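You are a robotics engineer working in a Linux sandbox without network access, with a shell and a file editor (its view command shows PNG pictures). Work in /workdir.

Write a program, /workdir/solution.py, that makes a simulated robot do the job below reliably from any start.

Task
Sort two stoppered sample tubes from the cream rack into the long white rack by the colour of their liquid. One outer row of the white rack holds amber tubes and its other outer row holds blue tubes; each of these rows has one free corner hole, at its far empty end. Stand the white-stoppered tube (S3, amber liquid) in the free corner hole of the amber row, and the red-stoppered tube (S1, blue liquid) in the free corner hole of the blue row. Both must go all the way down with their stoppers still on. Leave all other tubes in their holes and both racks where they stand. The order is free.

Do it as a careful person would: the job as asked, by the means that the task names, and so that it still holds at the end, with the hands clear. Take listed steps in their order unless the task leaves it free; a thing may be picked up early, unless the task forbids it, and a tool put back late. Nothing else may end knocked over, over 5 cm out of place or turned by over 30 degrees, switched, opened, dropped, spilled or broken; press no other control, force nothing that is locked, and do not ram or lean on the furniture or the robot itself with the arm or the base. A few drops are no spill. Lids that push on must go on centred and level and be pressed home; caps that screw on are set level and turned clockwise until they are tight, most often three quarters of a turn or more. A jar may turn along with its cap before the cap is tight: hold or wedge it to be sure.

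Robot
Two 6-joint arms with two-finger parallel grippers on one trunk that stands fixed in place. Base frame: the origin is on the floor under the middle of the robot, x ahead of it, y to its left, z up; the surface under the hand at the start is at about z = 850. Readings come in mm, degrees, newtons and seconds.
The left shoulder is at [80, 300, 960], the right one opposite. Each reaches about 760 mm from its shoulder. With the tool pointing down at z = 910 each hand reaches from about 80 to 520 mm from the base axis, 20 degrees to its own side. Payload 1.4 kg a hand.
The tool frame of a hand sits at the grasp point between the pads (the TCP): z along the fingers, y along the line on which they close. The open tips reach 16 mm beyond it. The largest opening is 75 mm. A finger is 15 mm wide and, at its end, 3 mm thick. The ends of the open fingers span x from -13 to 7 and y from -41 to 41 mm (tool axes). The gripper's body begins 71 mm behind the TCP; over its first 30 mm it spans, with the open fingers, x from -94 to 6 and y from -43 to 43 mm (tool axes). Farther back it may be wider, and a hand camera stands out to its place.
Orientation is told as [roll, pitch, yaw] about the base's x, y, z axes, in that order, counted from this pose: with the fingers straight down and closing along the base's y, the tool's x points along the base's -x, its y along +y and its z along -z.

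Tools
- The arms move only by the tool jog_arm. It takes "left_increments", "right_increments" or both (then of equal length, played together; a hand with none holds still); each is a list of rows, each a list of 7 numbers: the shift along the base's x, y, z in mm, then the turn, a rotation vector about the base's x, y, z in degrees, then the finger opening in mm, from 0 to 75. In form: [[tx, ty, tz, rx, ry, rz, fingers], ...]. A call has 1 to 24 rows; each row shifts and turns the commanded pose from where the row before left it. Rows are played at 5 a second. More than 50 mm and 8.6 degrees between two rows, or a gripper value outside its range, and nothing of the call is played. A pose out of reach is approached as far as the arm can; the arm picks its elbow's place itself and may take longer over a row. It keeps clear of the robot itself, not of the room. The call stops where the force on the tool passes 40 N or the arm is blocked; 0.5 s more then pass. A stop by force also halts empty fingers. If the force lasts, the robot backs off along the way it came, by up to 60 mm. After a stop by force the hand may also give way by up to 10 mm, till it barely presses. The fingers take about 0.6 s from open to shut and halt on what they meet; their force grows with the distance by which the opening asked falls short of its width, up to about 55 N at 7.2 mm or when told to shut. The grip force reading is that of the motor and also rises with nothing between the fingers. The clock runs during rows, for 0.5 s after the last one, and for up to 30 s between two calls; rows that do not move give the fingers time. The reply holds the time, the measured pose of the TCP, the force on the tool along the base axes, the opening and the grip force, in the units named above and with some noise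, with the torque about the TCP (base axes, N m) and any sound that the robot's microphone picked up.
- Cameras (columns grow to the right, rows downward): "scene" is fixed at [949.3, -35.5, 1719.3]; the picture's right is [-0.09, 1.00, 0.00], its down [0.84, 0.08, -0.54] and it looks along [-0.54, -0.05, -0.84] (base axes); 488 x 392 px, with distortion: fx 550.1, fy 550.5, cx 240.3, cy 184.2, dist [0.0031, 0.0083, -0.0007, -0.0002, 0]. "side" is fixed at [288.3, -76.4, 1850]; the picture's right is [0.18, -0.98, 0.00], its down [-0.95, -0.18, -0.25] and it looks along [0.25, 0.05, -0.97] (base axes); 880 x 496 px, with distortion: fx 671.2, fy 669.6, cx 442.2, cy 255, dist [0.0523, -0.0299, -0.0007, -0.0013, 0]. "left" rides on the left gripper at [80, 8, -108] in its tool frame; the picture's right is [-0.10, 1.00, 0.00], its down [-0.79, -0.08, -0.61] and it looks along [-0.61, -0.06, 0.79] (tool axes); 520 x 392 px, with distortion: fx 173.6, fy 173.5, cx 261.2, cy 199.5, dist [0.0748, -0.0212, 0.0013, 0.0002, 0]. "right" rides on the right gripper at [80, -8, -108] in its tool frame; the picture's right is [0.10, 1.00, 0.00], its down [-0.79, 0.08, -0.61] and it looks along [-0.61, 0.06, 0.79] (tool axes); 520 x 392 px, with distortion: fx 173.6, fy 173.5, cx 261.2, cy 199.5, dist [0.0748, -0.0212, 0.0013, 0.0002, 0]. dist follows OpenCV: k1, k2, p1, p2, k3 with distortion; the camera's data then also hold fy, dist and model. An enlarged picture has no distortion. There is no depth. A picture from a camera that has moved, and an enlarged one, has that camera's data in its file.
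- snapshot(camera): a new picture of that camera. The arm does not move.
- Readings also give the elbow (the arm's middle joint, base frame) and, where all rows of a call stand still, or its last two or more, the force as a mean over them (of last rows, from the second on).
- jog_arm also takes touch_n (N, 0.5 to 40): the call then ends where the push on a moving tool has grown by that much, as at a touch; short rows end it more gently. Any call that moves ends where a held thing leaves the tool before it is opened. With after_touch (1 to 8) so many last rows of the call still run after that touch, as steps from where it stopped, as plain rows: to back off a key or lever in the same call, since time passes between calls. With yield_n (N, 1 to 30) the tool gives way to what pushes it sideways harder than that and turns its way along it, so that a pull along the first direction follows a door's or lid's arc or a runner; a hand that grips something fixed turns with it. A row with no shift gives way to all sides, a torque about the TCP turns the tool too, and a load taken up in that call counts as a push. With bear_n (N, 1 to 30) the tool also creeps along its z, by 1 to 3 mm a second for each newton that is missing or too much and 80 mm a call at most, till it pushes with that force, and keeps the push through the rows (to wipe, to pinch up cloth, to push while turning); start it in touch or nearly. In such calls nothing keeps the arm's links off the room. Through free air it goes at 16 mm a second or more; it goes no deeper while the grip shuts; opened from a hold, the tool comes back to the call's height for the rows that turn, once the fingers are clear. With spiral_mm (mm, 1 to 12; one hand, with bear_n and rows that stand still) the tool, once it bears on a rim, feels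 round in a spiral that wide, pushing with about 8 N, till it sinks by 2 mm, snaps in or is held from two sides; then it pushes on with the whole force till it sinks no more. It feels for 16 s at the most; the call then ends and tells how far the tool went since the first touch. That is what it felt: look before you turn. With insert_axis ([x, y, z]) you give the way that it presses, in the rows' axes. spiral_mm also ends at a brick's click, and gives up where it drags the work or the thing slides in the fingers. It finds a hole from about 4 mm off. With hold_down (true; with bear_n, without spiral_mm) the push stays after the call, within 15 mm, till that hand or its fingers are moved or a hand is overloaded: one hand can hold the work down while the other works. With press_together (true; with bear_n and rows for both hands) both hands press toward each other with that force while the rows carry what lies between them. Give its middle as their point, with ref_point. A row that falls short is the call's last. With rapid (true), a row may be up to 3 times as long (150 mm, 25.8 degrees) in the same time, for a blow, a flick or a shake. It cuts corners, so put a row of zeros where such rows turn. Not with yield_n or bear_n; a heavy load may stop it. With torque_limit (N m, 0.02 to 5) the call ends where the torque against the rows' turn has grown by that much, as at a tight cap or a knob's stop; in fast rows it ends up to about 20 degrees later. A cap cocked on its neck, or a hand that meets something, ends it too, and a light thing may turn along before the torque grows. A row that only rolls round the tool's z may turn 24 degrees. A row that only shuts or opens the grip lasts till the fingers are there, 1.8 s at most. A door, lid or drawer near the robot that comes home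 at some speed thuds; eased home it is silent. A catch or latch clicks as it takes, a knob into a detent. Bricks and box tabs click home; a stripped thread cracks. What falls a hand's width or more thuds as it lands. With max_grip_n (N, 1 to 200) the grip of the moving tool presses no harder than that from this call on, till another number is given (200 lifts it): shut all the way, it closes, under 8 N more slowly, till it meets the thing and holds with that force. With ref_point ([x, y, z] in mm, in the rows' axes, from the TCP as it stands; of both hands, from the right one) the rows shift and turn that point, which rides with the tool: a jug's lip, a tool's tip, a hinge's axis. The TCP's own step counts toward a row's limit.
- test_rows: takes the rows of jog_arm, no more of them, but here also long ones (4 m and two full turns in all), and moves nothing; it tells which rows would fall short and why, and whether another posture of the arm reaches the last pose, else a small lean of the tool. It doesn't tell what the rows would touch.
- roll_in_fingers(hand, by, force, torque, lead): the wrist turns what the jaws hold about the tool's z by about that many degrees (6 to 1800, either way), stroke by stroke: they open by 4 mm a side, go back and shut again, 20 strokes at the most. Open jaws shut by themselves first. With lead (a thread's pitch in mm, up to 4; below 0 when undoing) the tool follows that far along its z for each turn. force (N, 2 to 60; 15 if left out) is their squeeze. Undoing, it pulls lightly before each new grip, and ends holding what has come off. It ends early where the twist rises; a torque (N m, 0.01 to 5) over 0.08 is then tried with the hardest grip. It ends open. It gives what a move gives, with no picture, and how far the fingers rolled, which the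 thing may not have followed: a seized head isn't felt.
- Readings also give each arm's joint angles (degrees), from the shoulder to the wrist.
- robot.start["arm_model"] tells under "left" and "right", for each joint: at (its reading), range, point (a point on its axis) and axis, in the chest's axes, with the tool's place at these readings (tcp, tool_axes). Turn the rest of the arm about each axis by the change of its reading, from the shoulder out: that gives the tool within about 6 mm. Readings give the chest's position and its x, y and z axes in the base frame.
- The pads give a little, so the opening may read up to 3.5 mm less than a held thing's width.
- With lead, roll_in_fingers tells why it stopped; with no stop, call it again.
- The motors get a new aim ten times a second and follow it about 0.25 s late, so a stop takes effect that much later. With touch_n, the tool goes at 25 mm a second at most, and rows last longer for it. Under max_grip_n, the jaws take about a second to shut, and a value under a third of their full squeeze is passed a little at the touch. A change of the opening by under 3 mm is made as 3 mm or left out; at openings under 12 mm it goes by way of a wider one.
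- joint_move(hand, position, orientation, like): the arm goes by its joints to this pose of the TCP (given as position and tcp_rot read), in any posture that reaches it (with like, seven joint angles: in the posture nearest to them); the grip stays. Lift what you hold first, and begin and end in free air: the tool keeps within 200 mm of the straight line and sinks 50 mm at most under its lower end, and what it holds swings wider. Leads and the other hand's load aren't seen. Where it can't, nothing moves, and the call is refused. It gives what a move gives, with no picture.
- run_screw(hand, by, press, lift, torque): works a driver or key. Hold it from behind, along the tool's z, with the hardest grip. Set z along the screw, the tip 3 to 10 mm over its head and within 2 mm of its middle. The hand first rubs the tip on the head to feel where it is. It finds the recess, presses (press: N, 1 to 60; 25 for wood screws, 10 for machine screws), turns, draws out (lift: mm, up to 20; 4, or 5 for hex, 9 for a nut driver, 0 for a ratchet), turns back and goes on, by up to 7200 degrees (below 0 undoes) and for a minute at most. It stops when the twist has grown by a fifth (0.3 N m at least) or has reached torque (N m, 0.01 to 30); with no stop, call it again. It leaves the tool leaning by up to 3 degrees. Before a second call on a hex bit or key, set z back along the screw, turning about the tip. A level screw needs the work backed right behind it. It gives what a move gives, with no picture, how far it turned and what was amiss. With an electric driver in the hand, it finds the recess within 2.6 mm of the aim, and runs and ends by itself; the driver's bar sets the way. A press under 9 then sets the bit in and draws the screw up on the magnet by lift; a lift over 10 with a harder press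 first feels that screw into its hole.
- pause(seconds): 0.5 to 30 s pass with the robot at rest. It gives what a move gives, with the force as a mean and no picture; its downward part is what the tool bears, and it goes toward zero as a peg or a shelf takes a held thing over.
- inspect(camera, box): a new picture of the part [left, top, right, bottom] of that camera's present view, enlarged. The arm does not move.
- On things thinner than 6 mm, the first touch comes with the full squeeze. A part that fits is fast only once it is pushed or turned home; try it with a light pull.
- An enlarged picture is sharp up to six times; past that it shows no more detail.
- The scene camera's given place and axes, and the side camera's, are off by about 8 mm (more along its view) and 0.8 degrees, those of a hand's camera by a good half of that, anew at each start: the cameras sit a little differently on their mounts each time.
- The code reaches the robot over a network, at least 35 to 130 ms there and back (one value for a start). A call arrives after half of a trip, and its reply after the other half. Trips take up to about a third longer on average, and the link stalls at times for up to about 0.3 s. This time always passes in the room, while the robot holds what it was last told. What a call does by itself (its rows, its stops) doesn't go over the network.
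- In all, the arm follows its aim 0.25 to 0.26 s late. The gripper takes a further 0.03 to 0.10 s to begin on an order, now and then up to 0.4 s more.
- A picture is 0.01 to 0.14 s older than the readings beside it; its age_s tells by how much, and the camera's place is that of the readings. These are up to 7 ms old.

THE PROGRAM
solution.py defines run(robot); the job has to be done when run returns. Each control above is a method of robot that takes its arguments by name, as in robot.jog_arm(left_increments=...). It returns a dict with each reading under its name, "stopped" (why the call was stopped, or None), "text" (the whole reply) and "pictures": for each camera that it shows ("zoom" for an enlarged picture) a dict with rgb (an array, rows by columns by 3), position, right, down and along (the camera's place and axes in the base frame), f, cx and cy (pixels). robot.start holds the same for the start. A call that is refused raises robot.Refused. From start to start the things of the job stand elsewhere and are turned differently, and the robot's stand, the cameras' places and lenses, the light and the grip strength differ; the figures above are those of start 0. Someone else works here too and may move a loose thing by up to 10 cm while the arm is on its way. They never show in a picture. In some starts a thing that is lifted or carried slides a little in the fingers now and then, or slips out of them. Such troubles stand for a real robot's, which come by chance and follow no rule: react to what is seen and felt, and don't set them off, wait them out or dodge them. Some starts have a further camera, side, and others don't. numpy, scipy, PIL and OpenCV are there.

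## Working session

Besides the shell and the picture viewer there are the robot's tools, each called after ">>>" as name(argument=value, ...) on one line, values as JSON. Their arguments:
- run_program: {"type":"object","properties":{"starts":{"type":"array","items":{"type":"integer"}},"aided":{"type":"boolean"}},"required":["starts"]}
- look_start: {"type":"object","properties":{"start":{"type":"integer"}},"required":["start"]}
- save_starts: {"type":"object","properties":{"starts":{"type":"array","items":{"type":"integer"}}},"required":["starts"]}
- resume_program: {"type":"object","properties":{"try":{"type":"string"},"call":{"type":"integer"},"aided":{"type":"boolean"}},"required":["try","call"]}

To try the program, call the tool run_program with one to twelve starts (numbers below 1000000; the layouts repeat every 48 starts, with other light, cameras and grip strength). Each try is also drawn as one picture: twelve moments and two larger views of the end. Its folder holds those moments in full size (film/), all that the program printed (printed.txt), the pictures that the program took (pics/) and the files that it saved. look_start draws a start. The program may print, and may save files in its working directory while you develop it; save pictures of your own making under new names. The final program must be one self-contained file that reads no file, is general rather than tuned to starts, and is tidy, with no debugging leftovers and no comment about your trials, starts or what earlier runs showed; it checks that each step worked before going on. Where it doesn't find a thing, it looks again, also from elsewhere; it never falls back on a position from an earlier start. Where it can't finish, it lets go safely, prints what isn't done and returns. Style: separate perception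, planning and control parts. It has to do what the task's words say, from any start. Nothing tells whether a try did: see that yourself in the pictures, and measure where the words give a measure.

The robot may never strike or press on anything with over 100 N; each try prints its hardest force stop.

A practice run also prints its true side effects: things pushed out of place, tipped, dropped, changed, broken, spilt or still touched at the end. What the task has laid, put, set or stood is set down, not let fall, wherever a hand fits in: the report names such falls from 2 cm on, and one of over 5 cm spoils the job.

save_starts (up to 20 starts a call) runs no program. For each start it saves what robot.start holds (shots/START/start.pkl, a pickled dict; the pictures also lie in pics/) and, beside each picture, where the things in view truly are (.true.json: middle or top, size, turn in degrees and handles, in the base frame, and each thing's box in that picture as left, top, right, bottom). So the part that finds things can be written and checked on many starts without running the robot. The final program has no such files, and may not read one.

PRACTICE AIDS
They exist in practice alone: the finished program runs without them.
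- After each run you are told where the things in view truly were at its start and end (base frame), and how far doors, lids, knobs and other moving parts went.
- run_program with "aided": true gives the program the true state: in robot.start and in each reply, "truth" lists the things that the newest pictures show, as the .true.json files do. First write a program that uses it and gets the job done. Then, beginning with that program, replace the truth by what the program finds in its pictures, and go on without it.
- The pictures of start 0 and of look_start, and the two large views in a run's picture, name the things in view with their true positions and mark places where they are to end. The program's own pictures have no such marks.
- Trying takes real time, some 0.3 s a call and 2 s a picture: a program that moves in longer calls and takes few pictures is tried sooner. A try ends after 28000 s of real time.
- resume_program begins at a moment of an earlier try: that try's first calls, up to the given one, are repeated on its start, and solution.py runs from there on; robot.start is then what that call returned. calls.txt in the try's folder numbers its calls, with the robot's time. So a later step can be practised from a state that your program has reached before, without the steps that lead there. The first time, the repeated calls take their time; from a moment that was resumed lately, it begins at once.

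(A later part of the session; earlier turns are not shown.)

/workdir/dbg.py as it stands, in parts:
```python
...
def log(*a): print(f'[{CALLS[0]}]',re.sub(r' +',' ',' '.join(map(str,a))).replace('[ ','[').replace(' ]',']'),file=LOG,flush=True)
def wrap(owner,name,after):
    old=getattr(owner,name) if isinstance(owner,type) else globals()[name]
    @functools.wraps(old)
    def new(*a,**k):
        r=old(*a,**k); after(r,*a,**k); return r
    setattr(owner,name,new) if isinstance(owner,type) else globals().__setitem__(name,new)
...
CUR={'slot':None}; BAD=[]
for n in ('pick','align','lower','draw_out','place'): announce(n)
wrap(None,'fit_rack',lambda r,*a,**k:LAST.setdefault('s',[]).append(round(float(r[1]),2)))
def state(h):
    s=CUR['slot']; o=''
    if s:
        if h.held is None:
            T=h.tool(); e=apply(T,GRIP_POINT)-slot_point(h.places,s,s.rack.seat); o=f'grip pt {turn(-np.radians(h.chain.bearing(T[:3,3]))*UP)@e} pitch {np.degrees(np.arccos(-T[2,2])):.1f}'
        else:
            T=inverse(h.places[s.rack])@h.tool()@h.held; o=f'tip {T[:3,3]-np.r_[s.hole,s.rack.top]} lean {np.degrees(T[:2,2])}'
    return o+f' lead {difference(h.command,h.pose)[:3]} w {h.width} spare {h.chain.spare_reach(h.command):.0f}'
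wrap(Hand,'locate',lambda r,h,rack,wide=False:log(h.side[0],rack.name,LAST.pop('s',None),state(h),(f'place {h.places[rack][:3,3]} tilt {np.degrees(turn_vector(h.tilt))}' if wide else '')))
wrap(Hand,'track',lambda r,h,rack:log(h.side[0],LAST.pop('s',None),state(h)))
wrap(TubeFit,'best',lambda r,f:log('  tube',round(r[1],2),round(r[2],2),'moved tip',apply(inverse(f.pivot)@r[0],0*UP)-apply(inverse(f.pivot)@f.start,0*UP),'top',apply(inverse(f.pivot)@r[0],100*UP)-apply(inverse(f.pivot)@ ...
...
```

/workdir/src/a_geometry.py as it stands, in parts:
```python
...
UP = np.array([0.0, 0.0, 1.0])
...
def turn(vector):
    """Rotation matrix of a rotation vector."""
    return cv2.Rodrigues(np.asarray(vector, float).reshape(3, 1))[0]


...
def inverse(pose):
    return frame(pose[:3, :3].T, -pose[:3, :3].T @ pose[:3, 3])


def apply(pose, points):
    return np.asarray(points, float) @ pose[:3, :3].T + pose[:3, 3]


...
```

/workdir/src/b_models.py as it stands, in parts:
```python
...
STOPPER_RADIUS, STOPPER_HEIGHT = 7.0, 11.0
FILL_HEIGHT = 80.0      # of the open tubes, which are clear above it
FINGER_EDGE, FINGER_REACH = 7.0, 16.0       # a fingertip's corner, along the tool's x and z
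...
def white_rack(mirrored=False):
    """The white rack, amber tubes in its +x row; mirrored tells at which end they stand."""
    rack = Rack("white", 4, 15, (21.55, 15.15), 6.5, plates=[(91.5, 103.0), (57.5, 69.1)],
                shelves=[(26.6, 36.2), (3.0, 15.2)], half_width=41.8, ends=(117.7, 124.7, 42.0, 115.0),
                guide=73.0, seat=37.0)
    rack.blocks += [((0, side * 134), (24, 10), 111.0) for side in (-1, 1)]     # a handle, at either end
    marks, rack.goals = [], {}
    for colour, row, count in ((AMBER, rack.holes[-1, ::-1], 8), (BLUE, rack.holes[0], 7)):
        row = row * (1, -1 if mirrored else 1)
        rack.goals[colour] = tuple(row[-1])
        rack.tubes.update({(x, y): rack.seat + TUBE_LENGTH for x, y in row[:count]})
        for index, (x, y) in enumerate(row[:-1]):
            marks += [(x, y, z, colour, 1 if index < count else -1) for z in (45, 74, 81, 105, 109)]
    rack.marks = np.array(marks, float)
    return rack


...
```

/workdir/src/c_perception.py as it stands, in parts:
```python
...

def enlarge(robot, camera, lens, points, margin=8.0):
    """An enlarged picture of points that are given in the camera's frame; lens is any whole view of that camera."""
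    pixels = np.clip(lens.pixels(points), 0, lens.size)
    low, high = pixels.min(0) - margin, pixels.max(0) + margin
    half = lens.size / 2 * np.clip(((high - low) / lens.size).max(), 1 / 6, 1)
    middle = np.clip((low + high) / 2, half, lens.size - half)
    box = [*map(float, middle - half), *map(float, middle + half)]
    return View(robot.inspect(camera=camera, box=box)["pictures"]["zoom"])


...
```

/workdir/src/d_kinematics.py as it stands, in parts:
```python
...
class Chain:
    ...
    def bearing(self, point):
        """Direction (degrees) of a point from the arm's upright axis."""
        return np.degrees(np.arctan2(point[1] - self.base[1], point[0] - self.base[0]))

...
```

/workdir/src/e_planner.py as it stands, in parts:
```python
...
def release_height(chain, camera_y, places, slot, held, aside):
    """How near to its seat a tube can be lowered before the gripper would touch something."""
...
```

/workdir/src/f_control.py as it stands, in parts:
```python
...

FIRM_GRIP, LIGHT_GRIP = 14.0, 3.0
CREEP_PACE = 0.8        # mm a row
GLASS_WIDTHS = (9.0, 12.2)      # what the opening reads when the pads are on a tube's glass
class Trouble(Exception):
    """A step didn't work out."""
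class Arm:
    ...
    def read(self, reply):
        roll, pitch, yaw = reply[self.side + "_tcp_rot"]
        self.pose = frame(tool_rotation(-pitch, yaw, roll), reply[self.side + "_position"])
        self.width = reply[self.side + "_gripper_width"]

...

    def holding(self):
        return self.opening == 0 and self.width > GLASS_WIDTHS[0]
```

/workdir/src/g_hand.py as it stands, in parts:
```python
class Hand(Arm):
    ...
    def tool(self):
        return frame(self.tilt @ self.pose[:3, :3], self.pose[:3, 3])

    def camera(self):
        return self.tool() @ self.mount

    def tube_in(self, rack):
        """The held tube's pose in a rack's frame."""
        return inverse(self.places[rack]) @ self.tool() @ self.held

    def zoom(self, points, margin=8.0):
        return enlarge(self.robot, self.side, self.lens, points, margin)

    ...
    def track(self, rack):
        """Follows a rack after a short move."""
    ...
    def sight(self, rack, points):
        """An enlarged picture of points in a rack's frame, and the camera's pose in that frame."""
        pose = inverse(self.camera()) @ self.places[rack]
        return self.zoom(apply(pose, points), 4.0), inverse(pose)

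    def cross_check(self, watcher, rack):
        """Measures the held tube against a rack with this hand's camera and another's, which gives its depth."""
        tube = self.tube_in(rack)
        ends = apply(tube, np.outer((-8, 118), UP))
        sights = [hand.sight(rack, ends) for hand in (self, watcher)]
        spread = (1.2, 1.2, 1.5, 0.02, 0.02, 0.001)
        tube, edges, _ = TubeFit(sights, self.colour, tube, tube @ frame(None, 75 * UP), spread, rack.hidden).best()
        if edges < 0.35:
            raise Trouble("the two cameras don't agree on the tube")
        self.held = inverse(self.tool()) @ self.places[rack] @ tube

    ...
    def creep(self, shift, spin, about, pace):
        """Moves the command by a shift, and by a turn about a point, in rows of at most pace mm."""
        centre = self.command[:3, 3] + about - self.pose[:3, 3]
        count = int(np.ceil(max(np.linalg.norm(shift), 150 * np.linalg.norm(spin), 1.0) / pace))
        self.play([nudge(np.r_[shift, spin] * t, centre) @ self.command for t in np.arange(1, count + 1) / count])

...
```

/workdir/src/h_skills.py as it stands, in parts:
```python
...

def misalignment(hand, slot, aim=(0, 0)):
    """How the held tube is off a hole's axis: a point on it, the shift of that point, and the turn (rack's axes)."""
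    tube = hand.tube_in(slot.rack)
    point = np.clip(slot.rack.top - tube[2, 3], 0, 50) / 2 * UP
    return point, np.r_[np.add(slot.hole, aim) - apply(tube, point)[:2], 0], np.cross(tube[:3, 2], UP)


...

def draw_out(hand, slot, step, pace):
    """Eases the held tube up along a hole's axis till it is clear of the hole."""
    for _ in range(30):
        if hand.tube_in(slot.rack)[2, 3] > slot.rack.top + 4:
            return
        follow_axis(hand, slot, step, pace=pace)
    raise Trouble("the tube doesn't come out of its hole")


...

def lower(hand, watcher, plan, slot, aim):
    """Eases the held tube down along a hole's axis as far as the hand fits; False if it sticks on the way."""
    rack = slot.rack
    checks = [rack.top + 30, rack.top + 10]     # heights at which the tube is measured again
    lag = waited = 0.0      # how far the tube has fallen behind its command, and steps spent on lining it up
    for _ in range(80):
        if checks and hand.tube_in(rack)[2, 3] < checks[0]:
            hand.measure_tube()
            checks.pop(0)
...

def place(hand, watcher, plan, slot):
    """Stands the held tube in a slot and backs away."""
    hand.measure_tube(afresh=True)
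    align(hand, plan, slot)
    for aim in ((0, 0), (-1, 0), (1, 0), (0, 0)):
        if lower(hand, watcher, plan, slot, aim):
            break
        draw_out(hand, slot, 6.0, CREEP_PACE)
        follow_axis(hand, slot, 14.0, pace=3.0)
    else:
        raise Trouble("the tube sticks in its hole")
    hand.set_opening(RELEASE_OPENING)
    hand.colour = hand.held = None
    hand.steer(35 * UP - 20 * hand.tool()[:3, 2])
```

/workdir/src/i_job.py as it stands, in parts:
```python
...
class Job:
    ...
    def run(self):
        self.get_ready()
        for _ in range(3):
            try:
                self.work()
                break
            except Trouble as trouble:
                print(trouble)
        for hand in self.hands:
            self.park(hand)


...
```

```bash
cd /workdir; python3 - <<'EOF'
import re
def sub(f,a,b,c=1):
    s=open(f).read(); assert a in s,(f,a); open(f,'w').write(s.replace(a,b,c))
sub('src/b_models.py','(21.55, 15.15), 6.5,','(21.5, 15.13), 6.7,')
sub('src/b_models.py','guide=73.0','guide=69.1')
sub('src/b_models.py','FILL_HEIGHT = 80.0','''LEDGE = 5.6     # over its round bottom a tube's wall begins with a step, which can catch on a hole's rim
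WALL_PLAY, BOTTOM_PLAY = 0.9, 1.45      # how far off a hole's middle the wall, and the bottom, can be in it
FILL_HEIGHT = 80.0''')
sub('src/c_perception.py','''def enlarge(''','''class HoleCentre:
    """Where a hole's middle is felt to be, against where it is seen, from the places that a tube takes in it."""

    def __init__(self):
        self.grid = np.stack(np.meshgrid(*[np.arange(-2.5, 2.55, 0.1)] * 2, indexing="ij"), -1)
        self.belief = np.exp(-0.5 * (self.grid ** 2).sum(-1) / 0.6 ** 2)

    def note(self, place, nearest, farthest):
        """Takes in that the middle lies within this range of distances from a place."""
        distance = np.linalg.norm(self.grid - place, axis=-1)
        self.belief *= 0.05 + np.exp(-0.5 * ((distance - np.clip(distance, nearest, farthest)) / 0.3) ** 2)
        self.belief /= self.belief.max()

    def aim(self):
        return self.grid.reshape(-1, 2)[ndimage.gaussian_filter(self.belief, 4.0).argmax()]


def enlarge(''')
sub('src/f_control.py','FIRM_GRIP, LIGHT_GRIP = 14.0, 3.0','FIRM_GRIP, LIGHT_GRIP = 14.0, 2.0')
sub('src/f_control.py','''    def holding(self):''','''    def lead(self):
        """How far the command lies ahead of the hand: outward from the arm's upright axis, across, and up."""
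        return self.outward_axes().T @ (self.command[:3, 3] - self.pose[:3, 3])

    def outward_axes(self):
        return turn(np.radians(self.chain.bearing(self.pose[:3, 3])) * UP)

    def holding(self):''')
sub('src/g_hand.py','''        tube = self.tube_in(rack)
        ends = apply(tube, np.outer((-8, 118), UP))
        sights = [hand.sight(rack, ends) for hand in (self, watcher)]
''','''        tube = self.tube_in(rack)
        sights = [hand.sight(rack, apply(tube, np.outer((-8, 118), UP))) for hand in (watcher, self)]
''')
sub('src/g_hand.py','''        pose = inverse(self.camera()) @ self.places[rack]
        return self.zoom(''','''        self.track(rack)
        pose = inverse(self.camera()) @ self.places[rack]
        return self.zoom(''')
s=open('src/h_skills.py').read()
a=s.index('def misalignment'); b=s.index('def draw_out'); c=s.index('def lower'); d=s.index('def place')
mid='''def misalignment(hand, slot):
    """The held tube's point at a rack's plates, that point's offset from the hole's axis, and the tube's lean."""
    tube = hand.tube_in(slot.rack)
    middle = slot.rack.top if tube[2, 3] > slot.rack.guide + 12 else slot.rack.guide
    point = max(middle - tube[2, 3], LEDGE) * UP
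    return point, apply(tube, point)[:2] - slot.hole, np.cross(UP, tube[:3, 2])


def beyond(error, slack):
    """What is left of an error that is worth correcting."""
    return error * np.clip(np.linalg.norm(error) / slack - 0.5, 0, 1)


def follow_axis(hand, slot, rise, aim=(0, 0), gain=1.0, pace=CREEP_PACE, free_lead=None):
    """One slow step of the held tube along a hole's axis, which also takes out a part of its misalignment.

    The command's lead is kept near free_lead, the one it had in free air, so that the tube can't drag the rack.
    """
    point, offset, lean = misalignment(hand, slot)
    to_base, axes = hand.places[slot.rack][:3, :3], hand.outward_axes()
    shift = axes.T @ to_base @ np.r_[0.7 * gain * beyond(aim - offset, 0.4), rise]
    if free_lead is not None and gain:
        room = free_lead[:2] - hand.lead()[:2]
        shift[:2] = np.clip(shift[:2], room - SIDE_PUSH, room + SIDE_PUSH)
    spin = -0.5 * gain * to_base @ beyond(lean, 0.004)
    hand.creep(axes @ shift, spin, apply(hand.tool() @ hand.held, point), pace)
    if not hand.holding():
        raise Trouble("the tube has left the fingers")
    hand.track(slot.rack)


'''
low='''def hover(hand, watcher, slot):
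    """Eases the held tube down to a hole's mouth; returns the lead that the command needs on that way."""
    leads = []
    for height in (16, 7, 2):
        hand.cross_check(watcher, slot.rack)
        for _ in range(10):
            gap = hand.tube_in(slot.rack)[2, 3] - slot.rack.top - height
            if gap < 1.5:
                break
            off = np.linalg.norm(misalignment(hand, slot)[1])
            follow_axis(hand, slot, -0.5 if gap + height < 9 and off > 2 else -min(0.5 * gap + 1, 4))
            leads.append(hand.lead())
    return np.mean(leads[-4:] or [hand.lead()], 0)


def lower(hand, watcher, plan, slot):
    """Eases the held tube down a hole as far as the hand fits; False if it sticks on the way."""
    rack, centre = slot.rack, HoleCentre()
    free_lead = hover(hand, watcher, slot)
    end = rack.seat + release_height(hand.chain, hand.camera_y, hand.places, slot, hand.held, plan.place_turn)
    lag = waited = catches = 0      # how far the command has gone on without the tube; steps spent on centring it
    for _ in range(100):
        height, offset = hand.tube_in(rack)[2, 3], misalignment(hand, slot)[1]
        if height < end + 1.5:
            return True
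        gap = min((gap for gap in height + LEDGE - np.array([rack.top, rack.guide]) if gap > -1.2), default=np.inf)
        if height < rack.top - LEDGE - 1.2 and lag < 1.5:
            centre.note(offset, 0, WALL_PLAY)
        if lag > (3.5 if gap < 1.2 else 9):
            if gap > 1.2 or catches == 8:
                break
            centre.note(resting, WALL_PLAY, BOTTOM_PLAY)
            rise, waited, catches = lag + 3, 0, catches + 1
        elif gap < 4 and lag < 1.5 and waited < 6 and np.linalg.norm(centre.aim() - offset) > 0.55:
            rise, waited = -0.3, waited + 1
        else:
            rise, waited = -min(np.clip(gap / 2.5, 2, 4), 0.5 * (height - end) + 0.8), waited * (gap < 4)
        follow_axis(hand, slot, rise, centre.aim(), gain=float(lag < 1.5), free_lead=free_lead)
        sunk = height - hand.tube_in(rack)[2, 3]
        if lag < 1.5:
            resting = misalignment(hand, slot)[1]
        lag = 0 if sunk > 0.7 else lag - rise
    follow_axis(hand, slot, max(lag, 0) + 3, gain=0.0)
    return False


'''
s=s[:a]+mid+s[b:c]+low+s[d:]
s=s.replace('''    for aim in ((0, 0), (-1, 0), (1, 0), (0, 0)):
        if lower(hand, watcher, plan, slot, aim):''','''    for _ in range(3):
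        if lower(hand, watcher, plan, slot):''').replace("follow_axis(hand, slot, 14.0, pace=3.0)","follow_axis(hand, slot, 22.0, pace=3.0)")
open('src/h_skills.py','w').write(s)
sub('src/f_control.py','CREEP_PACE = 0.8 ','SIDE_PUSH = np.array([1.5, 4.0])      # most lead, outward and across, that is used to centre a tube in a hole\nCREEP_PACE = 0.8 ')
s=open('dbg.py').read()
s=s.replace("wrap(Hand,'track',lambda r,h,rack:log(h.side[0],LAST.pop('s',None),state(h)))","""wrap(Hand,'track',lambda r,h,rack:log(h.side[0],LAST.pop('s',None),state(h)) if h.holding() else LAST.pop('s',None))
_fa=follow_axis
def follow_axis(h,slot,rise,aim=(0,0),gain=1.0,pace=CREEP_PACE,free_lead=None):
    _fa(h,slot,rise,aim,gain,pace,free_lead)
    if slot.rack.name=='white':
        _,o,l=misalignment(h,slot); tr=LAST.get('truth') or []; tr=tr['things'] if isinstance(tr,dict) else tr
        t=[x['centre'][:2] for x in tr if x['name']=='sample tube' and x['centre'][2]>940]
        log('M',f'{rise:.1f}','g' if gain else '-',f'z {h.tube_in(slot.rack)[2,3]-103:.1f}','off',o,'ln',np.degrees(l[:2]),'aim',np.array(aim),'ld',h.lead()-(0 if free_lead is None else free_lead),*[str(np.array(x,int)) for x in t[:1]])""")
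s=s.replace("('pick','align','lower','draw_out','place')","('pick','align','hover','lower','draw_out','place')")
open('dbg.py','w').write(s)
EOF
cat > m.sh <<'EOF'
#!/bin/bash
for r in "$@"; do echo == $r; grep -E "\] M |SLOW|TROUB|<< hover|<< lower|  tube|Error" runs/$r/log.txt | sed -e 's/\] M /] /' -e 's/\. / /g' -e 's/\.\]/]/g' -e 's/-0 /0 /g' -e 's/-0\]/0]/g' | cut -c1-120; done
EOF
chmod +x m.sh; ./mk.sh dbg.py
```

```text
(no output)
```

>>> run_program(starts=[12,0,4,26], aided=true)

```text
start 12: the program ran to its end; ended at 151 s after 144 calls; force stops 0; side effects: spilled 34 ml or g; something was spilt; picture: runs/026_start12/film.png
truly, at the start (base frame, mm): sample tube middle [487.0, 251.0, 905.0], turned -90.0 degrees; white rack back row hole 15 top [697.0, -109.0, 887.0], turned -90.0 degrees; sample tube middle [487.0, 303.0, 905.0], turned -90.0 degrees; white rack front row hole 1 top [631.0, 103.0, 887.0], turned -90.0 degrees; tube stopper middle [487.0, 303.0, 957.0], turned -90.0 degrees; tube stopper middle [487.0, 251.0, 957.0], turned -90.0 degrees; cream tube rack middle [500.0, 237.0, 881.0], turned -90.0 degrees; glass test tube middle [512.0, 276.0, 905.0], turned -90.0 degrees; glass test tube middle [512.0, 225.0, 905.0], turned -90.0 degrees; blank tube middle [487.0, 173.0, 905.0], turned -90.0 degrees; glass test tube middle [633.0, -109.0, 937.0], turned -90.0 degrees; glass test tube middle [633.0, -94.0, 937.0], turned -90.0 degrees; glass test tube middle [633.0, -79.0, 937.0], turned -90.0 degrees; glass test tube middle [633.0, -64.0, 937.0], turned -90.0 degrees; glass test tube middle [632.0, -48.0, 937.0], turned -90.0 degrees; glass test tube middle [632.0, -33.0, 937.0], turned -90.0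 degrees
truly, at the end (base frame, mm): sample tube middle [485.0, 251.0, 905.0], turned -88.0 degrees; white rack back row hole 15 top [697.0, -110.0, 887.0], turned -90.0 degrees; sample tube middle [632.0, 103.0, 937.0], turned -101.0 degrees; white rack front row hole 1 top [632.0, 103.0, 887.0], turned -90.0 degrees; tube stopper middle [633.0, 103.0, 989.0], turned -101.0 degrees; tube stopper middle [485.0, 252.0, 957.0], turned -88.0 degrees; blank tube middle [486.0, 172.0, 905.0], turned -88.0 degrees; glass test tube middle [697.0, 103.0, 937.0], turned -109.0 degrees; glass test tube middle [695.0, 89.0, 937.0], turned -56.0 degrees; glass test tube middle [698.0, 79.0, 938.0], turned -52.0 degrees; glass test tube middle [697.0, 59.0, 937.0], turned -108.0 degrees; glass test tube middle [510.0, 226.0, 905.0], turned -88.0 degrees; glass test tube middle [697.0, 45.0, 937.0], turned -72.0 degrees; glass test tube middle [633.0, -17.0, 937.0], turned -72.0 degrees; glass test tube middle [696.0, 29.0, 940.0], turned -108.0 degrees; glass test tube middle [632.0, -32.0, 937.0], turned -90.0 degrees
truly, parts that move: vortex mixer speed dial turns from 0 (shut) to 140 (open) degrees: 0 at the start, 0 to 0 on the way, 0 at the end; vortex mixer mode dial turns from 0 (shut) to 100 (open) degrees: 50 at the start, 50 to 50 on the way, 50 at the end; vortex mixer cup slides from 0 (shut) to 3 (open) mm: -0 at the start, -0 to -0 on the way, -0 at the end; controller power switch turns from -9 (shut) to 9 (open) degrees: -9 at the start, -9 to -9 on the way, -9 at the end; colorimeter power switch turns from -9 (shut) to 9 (open) degrees: -9 at the start, -9 to -9 on the way, -9 at the end
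    if len(BAD)>1: raise SystemError('blow-up?')
                   ^^^^^^^^^^^^^^^^^^^^^^^^^^^^^
SystemError: blow-up?

start 0: the program ran to its end; ended at 146 s after 145 calls; force stops 0; side effects: spilled 41 ml or g; something was spilt; picture: runs/026_start0/film.png
truly, at the start (base frame, mm): sample tube middle [487.0, 111.0, 905.0], turned -90.0 degrees; white rack back row hole 15 top [697.0, -249.0, 887.0], turned -90.0 degrees; sample tube middle [487.0, 163.0, 905.0], turned -90.0 degrees; white rack front row hole 1 top [631.0, -37.0, 887.0], turned -90.0 degrees; tube stopper middle [487.0, 163.0, 957.0], turned -90.0 degrees; glass test tube middle [512.0, 136.0, 905.0], turned -90.0 degrees; tube stopper middle [487.0, 111.0, 957.0], turned -90.0 degrees; cream tube rack middle [500.0, 97.0, 881.0], turned -90.0 degrees; glass test tube middle [512.0, 85.0, 905.0], turned -90.0 degrees; glass test tube middle [633.0, -249.0, 937.0], turned -90.0 degrees; glass test tube middle [633.0, -234.0, 937.0], turned -90.0 degrees; glass test tube middle [633.0, -219.0, 937.0], turned -90.0 degrees; glass test tube middle [633.0, -204.0, 937.0], turned -90.0 degrees; glass test tube middle [632.0, -188.0, 937.0], turned -90.0 degrees; glass test tube middle [632.0, -173.0, 937.0], turned -90.0 degrees; glass test tube middle [632.0, -158.0, 937.0], turned -90.0 degrees
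truly, at the end (base frame, mm): sample tube middle [485.0, 111.0, 905.0], turned -90.0 degrees; white rack back row hole 15 top [697.0, -250.0, 887.0], turned -90.0 degrees; sample tube middle [631.0, -38.0, 937.0], turned -88.0 degrees; white rack front row hole 1 top [632.0, -37.0, 887.0], turned -90.0 degrees; tube stopper middle [630.0, -38.0, 989.0], turned -88.0 degrees; glass test tube middle [633.0, -156.0, 937.0], turned -90.0 degrees; glass test tube middle [631.0, -174.0, 937.0], turned -26.0 degrees; glass test tube middle [696.0, -70.0, 937.0], turned -54.0 degrees; glass test tube middle [632.0, -191.0, 937.0], turned -90.0 degrees; glass test tube middle [696.0, -87.0, 937.0], turned 0.0 degrees; glass test tube middle [697.0, -36.0, 938.0], turned -69.0 degrees; glass test tube middle [698.0, -104.0, 939.0], turned -55.0 degrees; glass test tube middle [699.0, -49.0, 937.0], turned -108.0 degrees; glass test tube middle [697.0, -115.0, 937.0], turned -111.0 degrees; glass test tube middle [697.0, -130.0, 937.0], turned -126.0 degrees; blank tube middle [486.0, 32.0, 905.0], turned -89.0 degrees
truly, parts that move: vortex mixer speed dial turns from 0 (shut) to 140 (open) degrees: 0 at the start, 0 to 0 on the way, 0 at the end; vortex mixer mode dial turns from 0 (shut) to 100 (open) degrees: 50 at the start, 50 to 50 on the way, 50 at the end; vortex mixer cup slides from 0 (shut) to 3 (open) mm: -0 at the start, -0 to -0 on the way, -0 at the end; colorimeter power switch turns from -9 (shut) to 9 (open) degrees: -9 at the start, -9 to -9 on the way, -9 at the end; colorimeter filter dial turns from 0 (shut) to 110 (open) degrees: 0 at the start, 0 to 0 on the way, 0 at the end
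    if len(BAD)>1: raise SystemError('blow-up?')
                   ^^^^^^^^^^^^^^^^^^^^^^^^^^^^^
SystemError: blow-up?

start 4: the program ran to its end; ended at 235 s after 252 calls; force stops 0; side effects: none; picture: runs/026_start4/film.png
truly, at the start (base frame, mm): sample tube middle [437.0, 77.0, 905.0], turned -90.0 degrees; white rack back row hole 15 top [647.0, -283.0, 887.0], turned -90.0 degrees; sample tube middle [437.0, 129.0, 905.0], turned -90.0 degrees; white rack front row hole 1 top [581.0, -71.0, 887.0], turned -90.0 degrees; tube stopper middle [437.0, 129.0, 957.0], turned -90.0 degrees; glass test tube middle [583.0, -283.0, 937.0], turned -90.0 degrees; glass test tube middle [583.0, -268.0, 937.0], turned -90.0 degrees; glass test tube middle [583.0, -253.0, 937.0], turned -90.0 degrees; glass test tube middle [583.0, -238.0, 937.0], turned -90.0 degrees; glass test tube middle [582.0, -222.0, 937.0], turned -90.0 degrees; glass test tube middle [462.0, 102.0, 905.0], turned -90.0 degrees; glass test tube middle [582.0, -207.0, 937.0], turned -90.0 degrees; glass test tube middle [582.0, -192.0, 937.0], turned -90.0 degrees; tube stopper middle [437.0, 77.0, 957.0], turned -90.0 degrees; cream tube rack middle [450.0, 63.0, 881.0], turned -90.0 degrees; white test tube rack middle [614.0, -168.0, 908.0], turned -90.0 degrees
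truly, at the end (base frame, mm): sample tube middle [647.0, -283.0, 937.0], turned -124.0 degrees; white rack back row hole 15 top [647.0, -283.0, 887.0], turned -90.0 degrees; sample tube middle [581.0, -70.0, 937.0], turned -114.0 degrees; white rack front row hole 1 top [581.0, -71.0, 887.0], turned -90.0 degrees; tube stopper middle [648.0, -282.0, 989.0], turned -124.0 degrees; glass test tube middle [583.0, -283.0, 937.0], turned -90.0 degrees; glass test tube middle [583.0, -268.0, 937.0], turned -90.0 degrees; glass test tube middle [583.0, -253.0, 937.0], turned -90.0 degrees; glass test tube middle [583.0, -238.0, 937.0], turned -90.0 degrees; glass test tube middle [582.0, -222.0, 937.0], turned -90.0 degrees; glass test tube middle [582.0, -207.0, 937.0], turned -90.0 degrees; glass test tube middle [582.0, -192.0, 937.0], turned -90.0 degrees; vortex mixer speed dial middle [578.0, 648.0, 883.0], turned to 0.0 degrees (shut 0.0, open 140.0); controller power switch middle [637.0, -544.0, 913.0], turned to -9.0 degrees (shut -9.0, open 9.0); vortex mixer mode dial middle [578.0, 703.0, 883.0], turned to 50.0 degrees (shut 0.0, open 100.0); glass test tube middle [647.0, -176.0, 937.0], turned -90.0 degrees
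truly, parts that move: vortex mixer speed dial turns from 0 (shut) to 140 (open) degrees: 0 at the start, 0 to 0 on the way, 0 at the end; controller power switch turns from -9 (shut) to 9 (open) degrees: -9 at the start, -9 to -9 on the way, -9 at the end; vortex mixer mode dial turns from 0 (shut) to 100 (open) degrees: 50 at the start, 50 to 50 on the way, 50 at the end

start 26: the program ran to its end; ended at 297 s after 312 calls; force stops 0; side effects: none; picture: runs/026_start26/film.png
truly, at the start (base frame, mm): sample tube middle [437.0, 437.0, 905.0], turned -90.0 degrees; white rack back row hole 15 top [647.0, 77.0, 887.0], turned -90.0 degrees; sample tube middle [437.0, 489.0, 905.0], turned -90.0 degrees; white rack front row hole 1 top [581.0, 289.0, 887.0], turned -90.0 degrees; tube stopper middle [437.0, 489.0, 957.0], turned -90.0 degrees; glass test tube middle [462.0, 462.0, 905.0], turned -90.0 degrees; tube stopper middle [437.0, 437.0, 957.0], turned -90.0 degrees; cream tube rack middle [450.0, 423.0, 881.0], turned -90.0 degrees; glass test tube middle [462.0, 411.0, 905.0], turned -90.0 degrees; controller power switch middle [637.0, -544.0, 913.0], turned to -9.0 degrees (shut -9.0, open 9.0); blank tube middle [437.0, 359.0, 905.0], turned -90.0 degrees; vortex mixer speed dial middle [578.0, 648.0, 883.0], turned to 0.0 degrees (shut 0.0, open 140.0); controller test button middle [635.0, -609.0, 909.0], slid to -0.0 (shut 0.0, open 2.0); vortex mixer mode dial middle [578.0, 703.0, 883.0], turned to 50.0 degrees (shut 0.0, open 100.0); glass test tube middle [583.0, 77.0, 937.0], turned -90.0 degrees; controller reset button middle [633.0, -654.0, 909.0], slid to -0.0 (shut 0.0, open 2.0)
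truly, at the end (base frame, mm): sample tube middle [646.0, 76.0, 937.0], turned -129.0 degrees; white rack back row hole 15 top [647.0, 77.0, 887.0], turned -90.0 degrees; sample tube middle [582.0, 290.0, 937.0], turned -109.0 degrees; white rack front row hole 1 top [581.0, 289.0, 887.0], turned -90.0 degrees; glass test tube middle [453.0, 465.0, 905.0], turned -87.0 degrees; glass test tube middle [456.0, 413.0, 905.0], turned -87.0 degrees; cream tube rack middle [443.0, 425.0, 881.0], turned -87.0 degrees; blank tube middle [434.0, 360.0, 905.0], turned -87.0 degrees; vortex mixer speed dial middle [578.0, 648.0, 883.0], turned to 0.0 degrees (shut 0.0, open 140.0); vortex mixer mode dial middle [578.0, 703.0, 883.0], turned to 50.0 degrees (shut 0.0, open 100.0); controller power switch middle [637.0, -544.0, 913.0], turned to -9.0 degrees (shut -9.0, open 9.0); vortex mixer cup middle [677.0, 675.0, 951.0], slid to -0.0 (shut 0.0, open 3.0); tube stopper middle [583.0, 290.0, 989.0], turned -109.0 degrees; controller test button middle [635.0, -609.0, 909.0], slid to -0.0 (shut 0.0, open 2.0); vortex mixer middle [665.0, 675.0, 893.0], turned -90.0 degrees; controller reset button middle [633.0, -654.0, 909.0], slid to -0.0 (shut 0.0, open 2.0)
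truly, parts that move: controller power switch turns from -9 (shut) to 9 (open) degrees: -9 at the start, -9 to -9 on the way, -9 at the end; vortex mixer speed dial turns from 0 (shut) to 140 (open) degrees: 0 at the start, 0 to 0 on the way, 0 at the end; controller test button slides from 0 (shut) to 2 (open) mm: -0 at the start, -0 to -0 on the way, -0 at the end; vortex mixer mode dial turns from 0 (shut) to 100 (open) degrees: 50 at the start, 50 to 50 on the way, 50 at the end; controller reset button slides from 0 (shut) to 2 (open) mm: -0 at the start, -0 to -0 on the way, -0 at the end; vortex mixer cup slides from 0 (shut) to 3 (open) mm: -0 at the start, -0 to -0 on the way, -0 at the end; colorimeter power switch turns from -9 (shut) to 9 (open) degrees: -9 at the start, -9 to -9 on the way, -9 at the end; colorimeter filter dial turns from 0 (shut) to 110 (open) degrees: 0 at the start, 0 to 0 on the way, 0 at the end
```

```bash
cd /workdir; cat m.sh; ./m.sh 026_start12 026_start0 | tail -n 120
```

```text
#!/bin/bash
for r in "$@"; do echo == $r; grep -E "\] M |SLOW|TROUB|<< hover|<< lower|  tube|Error" runs/$r/log.txt | sed -e 's/\] M /] /' -e 's/\. / /g' -e 's/\.\]/]/g' -e 's/-0 /0 /g' -e 's/-0\]/0]/g' | cut -c1-120; done
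== 026_start12
[58]  tube 0.8 0.67 moved tip [3.1 0.8 0.4] top [0.9 0.4 0.3]
[60]  tube 0.75 0.7 moved tip [0.2 0.4 0] top [0.1 0.1 0]
[69]  tube 0.59 1.0 moved tip [-3.4 -0.2 -0.4] top [-1.4 0 -0.4]
[71] -4.0 g z 25.4 off [-1.6 0.2] ln [0 0.7] aim [0 0] ld [1.2 1.1 -6.3] [630 103]
[73] -4.0 g z 21.4 off [-1.7 0.3] ln [0 0.8] aim [0 0] ld [1.8 1 -6.2] [630 104]
[75] -3.7 g z 16.2 off [-0.9 0.7] ln [0.1 0.5] aim [0 0] ld [2.3 0.7 -5.1] [631 104]
[79]  tube 0.59 0.98 moved tip [-0.3 0 0] top [-0.1 0 0]
[81] -4.0 g z 13.9 off [1.1 0] ln [-0.1 -0.1] aim [0 0] ld [1.2 0.7 -6.4] [633 103]
[83] -4.0 g z 8.1 off [0 0.4] ln [-0.1 0] aim [0 0] ld [1.4 0.7 -4.4] [632 104]
[87]  tube 0.6 0.96 moved tip [0.1 0 0] top [0.2 0 0]
[89] -4.0 g z 5.4 off [0.2 0.6] ln [-0.1 0] aim [0 0] ld [1.4 0.3 -5.6] [632 104]
[91] -2.7 g z 3.1 off [0.5 0.5] ln [-0.1 0] aim [0 0] ld [1.2 -0.2 -6.1] [632 104]
[91] << hover [1.3 0.4 -5.7]
[93] -3.5 g z 0.3 off [0.6 0.5] ln [-0.2 -0.2] aim [0 0] ld [-0.4 -0.2 -1.2] [632 104]
[95] -2.3 g z -1.4 off [0.5 0.5] ln [-0.1 -0.2] aim [0 0] ld [-0.6 -0.3 -1.6] [632 104]
[97] -2.0 g z -3.4 off [0.5 0.6] ln [-0.2 -0.1] aim [0 0] ld [-0.6 -0.2 -1.6] [632 104]
[99] -0.3 g z -3.8 off [0.5 0.5] ln [-0.2 -0.1] aim [0 0] ld [-0.8 -1.1 -1.4] [632 104]
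[101] -0.3 g z -6.5 off [-0.5 0.9] ln [-0.1 0.1] aim [0 0] ld [-0.2 -0.8 0.7] [631 104]
[103] -0.3 g z -8.0 off [-0.5 0.9] ln [-0.1 0.2] aim [0 0] ld [-0.1 -1 1.8] [631 104]
[105] -4.0 g z -10.4 off [0.3 0.4] ln [-0.1 0] aim [-0.1 0.3] ld [-0.3 -1.2 0.1] [632 104]
[107] -4.0 g z -14.5 off [-0.7 0.8] ln [-0.1 0] aim [-0.1 0.3] ld [0.5 -1.7 0.2] [631 104]
[109] -4.0 g z -18.7 off [0.4 0.3] ln [-0.1 -0.1] aim [-0.2 0.3] ld [-0.3 -1.9 0.6] [632 103]
[111] -4.0 g z -22.0 off [0.6 0] ln [-0.2 0] aim [-0.1 0.3] ld [-0.4 -1.6 -0.1] [632 103]
[113] -4.0 g z -25.5 off [0.6 -0.3] ln [-0.2 0.1] aim [-0.1 0.3] ld [-0.8 -0.9 -0.5] [632 103]
[115] -4.0 g z -31.0 off [0.9 -0.5] ln [-0.2 0.2] aim [-0.1 0.2] ld [-1.1 -1 0.6] [631 103]
[117] -3.4 g z -35.2 off [0.5 -0.4] ln [-0.1 0.3] aim [0.1 0.2] ld [-0.8 -1.2 1.5] [631 103]
[119] -2.0 g z -36.6 off [1 0.3] ln [0 0] aim [0.1 0.2] ld [-1.3 -1.2 1.1] [631 104]
[121] -0.3 g z -37.2 off [0.7 0.4] ln [0 0] aim [0.1 0.2] ld [-1.3 -1.4 1.3] [631 104]
[123] -0.3 g z -37.9 off [0.6 -0.3] ln [0.1 -0.1] aim [0.1 0.2] ld [-1.4 -1.3 1.8] [630 104]
[125] -0.3 g z -37.9 off [0.2 0.4] ln [0.1 0] aim [0.1 0.2] ld [-1.4 -1.1 1.6] [630 104]
[127] -2.0 g z -39.2 off [1.1 -0.3] ln [0 -0.2] aim [0.1 0.2] ld [-1.1 -1 0.4] [630 104]
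[129] -0.3 g z -39.1 off [0.5 0.3] ln [0 -0.1] aim [0.2 0.2] ld [-1.4 -1 0.4] [630 104]
[131] -2.0 g z -40.1 off [1.3 -0.4] ln [-0.1 -0.4] aim [0.2 0.2] ld [-1.5 -1 -0.8] [630 104]
[133] -0.3 g z -40.9 off [0.8 0.4] ln [0 -0.4] aim [0.3 0.2] ld [-1.3 -0.9 0] [630 104]
[135] -4.0 g z -47.0 off [1.4 0.4] ln [0 -0.2] aim [0.3 0.2] ld [-1.5 -0.6 1.6] [630 104]
[137] -4.0 g z -49.3 off [-0.3 1.1] ln [0.1 -0.3] aim [0.3 0.2] ld [-1.5 -1.3 -0.1] [631 104]
[139] -4.0 g z -53.4 off [-0.7 1.1] ln [0.2 0.1] aim [0.3 0.3] ld [-1 -1.7 0.6] [631 104]
[141] -2.1 g z -55.9 off [-0.4 0.9] ln [0.2 0.5] aim [0.3 0.3] ld [-1 -1.2 1] [631 103]
[141] << lower True
[143] SLOW 54.11515951156616
[144] SLOW 103.29285430908203
 if len(BAD)>1: raise SystemError('blow-up?')
SystemError: blow-up?
== 026_start0
[63]  tube 0.82 0.74 moved tip [-1 1.4 0.2] top [0.8 0.4 0.1]
[65]  tube 0.84 0.74 moved tip [0.6 0.1 -0.1] top [-0.4 0.1 -0.1]
[74]  tube 0.63 0.93 moved tip [-0.1 0.1 0] top [-0.3 -0.6 0]
[76] -4.0 g z 27.6 off [0.3 -4.1] ln [0.1 -0.4] aim [0 0] ld [2.7 2.2 -10] [631 -41]
[78] -4.0 g z 22.5 off [0.1 -0.8] ln [0.1 -0.4] aim [0 0] ld [2.8 1.7 -8.9] [631 -38]
[80] -4.0 g z 16.8 off [-0.2 0.1] ln [0.1 0] aim [0 0] ld [2.4 1.6 -7.5] [631 -37]
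[84]  tube 0.66 0.92 moved tip [-0.1 -0.1 0] top [0.3 0.2 0]
[86] -4.0 g z 14.9 off [-0.1 0.3] ln [-0.1 0.2] aim [0 0] ld [2.3 1.6 -9.6] [631 -36]
[88] -4.0 g z 9.2 off [0 0.5] ln [-0.1 0.2] aim [0 0] ld [1.8 1.1 -8] [631 -36]
[90] -2.1 g z 4.9 off [-1.2 0.1] ln [-0.2 0.4] aim [0 0] ld [2.5 1 -6.1] [630 -37]
[94]  tube 0.61 0.95 moved tip [-0.1 0.1 0] top [0.1 0 0]
[96] -2.5 g z 2.9 off [-0.1 1.1] ln [0.3 0.2] aim [0 0] ld [2.1 0.4 -6.1] [631 -36]
[96] << hover [2.2 1 -7.4]
[98] -3.4 g z 2.1 off [0.3 1.4] ln [0.4 0] aim [0 0] ld [-0.7 -1 -1.3] [631 -36]
[100] -3.1 g z -4.4 off [-0.7 0.6] ln [0.2 0] aim [0 0] ld [-0.1 -1.3 2.5] [630 -36]
[102] -0.3 g z -4.5 off [-0.7 0.6] ln [0.2 0] aim [0 0] ld [0.1 -1.4 2.1] [630 -36]
[104] -0.3 g z -4.7 off [-0.7 0.6] ln [0.2 0] aim [0 0] ld [0.5 -1.5 1.9] [630 -36]
[106] -0.3 g z -5.2 off [-0.7 0.4] ln [0.2 0] aim [0 0] ld [0.7 -0.8 2.2] [631 -37]
[108] -0.3 g z -5.3 off [-0.7 0.4] ln [0.2 0] aim [0 0] ld [0.8 -2 1.9] [631 -37]
[110] -0.3 g z -7.0 off [-0.6 0.4] ln [0.1 0.2] aim [0 0] ld [1 -2.1 3.3] [631 -36]
[112] -4.0 g z -8.1 off [0.1 0.7] ln [0.1 0.1] aim [-0.1 0.1] ld [0.7 -2.2 0.3] [631 -36]
[114] -4.0 g z -10.4 off [0.6 0.8] ln [0.1 0] aim [-0.1 0.1] ld [-0.3 -2.5 -1.3] [632 -36]
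[116] -4.0 g z -14.7 off [0.5 0.7] ln [0.1 0.1] aim [0.1 0.2] ld [-0.6 -2.1 -0.6] [632 -36]
[118] -4.0 g z -20.0 off [0.3 0.6] ln [0.1 0.2] aim [0.1 0.3] ld [-0.7 -2.8 0.4] [632 -36]
[120] -4.0 g z -22.2 off [0.4 0.7] ln [0.2 0] aim [0.1 0.3] ld [-0.8 -2.3 -0.9] [632 -36]
[122] -4.0 g z -26.0 off [0.4 0.7] ln [0.2 0.2] aim [0.1 0.3] ld [-1.1 -2.9 -1.1] [632 -36]
[124] -4.0 g z -29.8 off [0.5 0.7] ln [0.2 0.1] aim [0.1 0.3] ld [-1.4 -2.8 -1.5] [632 -36]
[126] -3.9 g z -33.7 off [-0.9 0.6] ln [0.3 -1.1] aim [0.1 0.3] ld [-1.3 -2.7 -1.1] [632 -36]
[128] -2.3 g z -39.0 off [0.6 0.5] ln [0.1 0.1] aim [-0.1 0.4] ld [-0.6 -2.6 1.4] [632 -36]
[130] -0.3 g z -40.0 off [0.7 0.5] ln [0 0.2] aim [0 0.4] ld [-1 -3.2 1.7] [632 -36]
[132] -0.3 g z -40.1 off [0.5 0.4] ln [0 0.2] aim [0 0.4] ld [-1.5 -2.8 1.4] [632 -36]
[134] -2.0 g z -42.0 off [0.1 0.3] ln [-0.1 0.4] aim [0 0.4] ld [-1.4 -2.9 1.7] [632 -36]
[136] -4.0 g z -44.9 off [-0.6 -0.2] ln [-0.2 0.4] aim [0 0.4] ld [-1.1 -2.2 0.7] [631 -37]
[138] -4.0 g z -48.3 off [-0.3 -0.3] ln [-0.1 0] aim [0 0.3] ld [-1.1 -2.1 0.2] [632 -37]
[140] -3.4 g z -51.9 off [-0.5 -0.5] ln [0 0] aim [0 0.3] ld [-0.6 -2.2 0.3] [632 -37]
[142] -1.6 g z -54.0 off [-0.6 -0.5] ln [-0.1 0.2] aim [0 0.2] ld [0.1 -2.7 0.8] [632 -37]
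[142] << lower True
[144] SLOW 55.191160440444946
[145] SLOW 105.66033267974854
 if len(BAD)>1: raise SystemError('blow-up?')
SystemError: blow-up?
```

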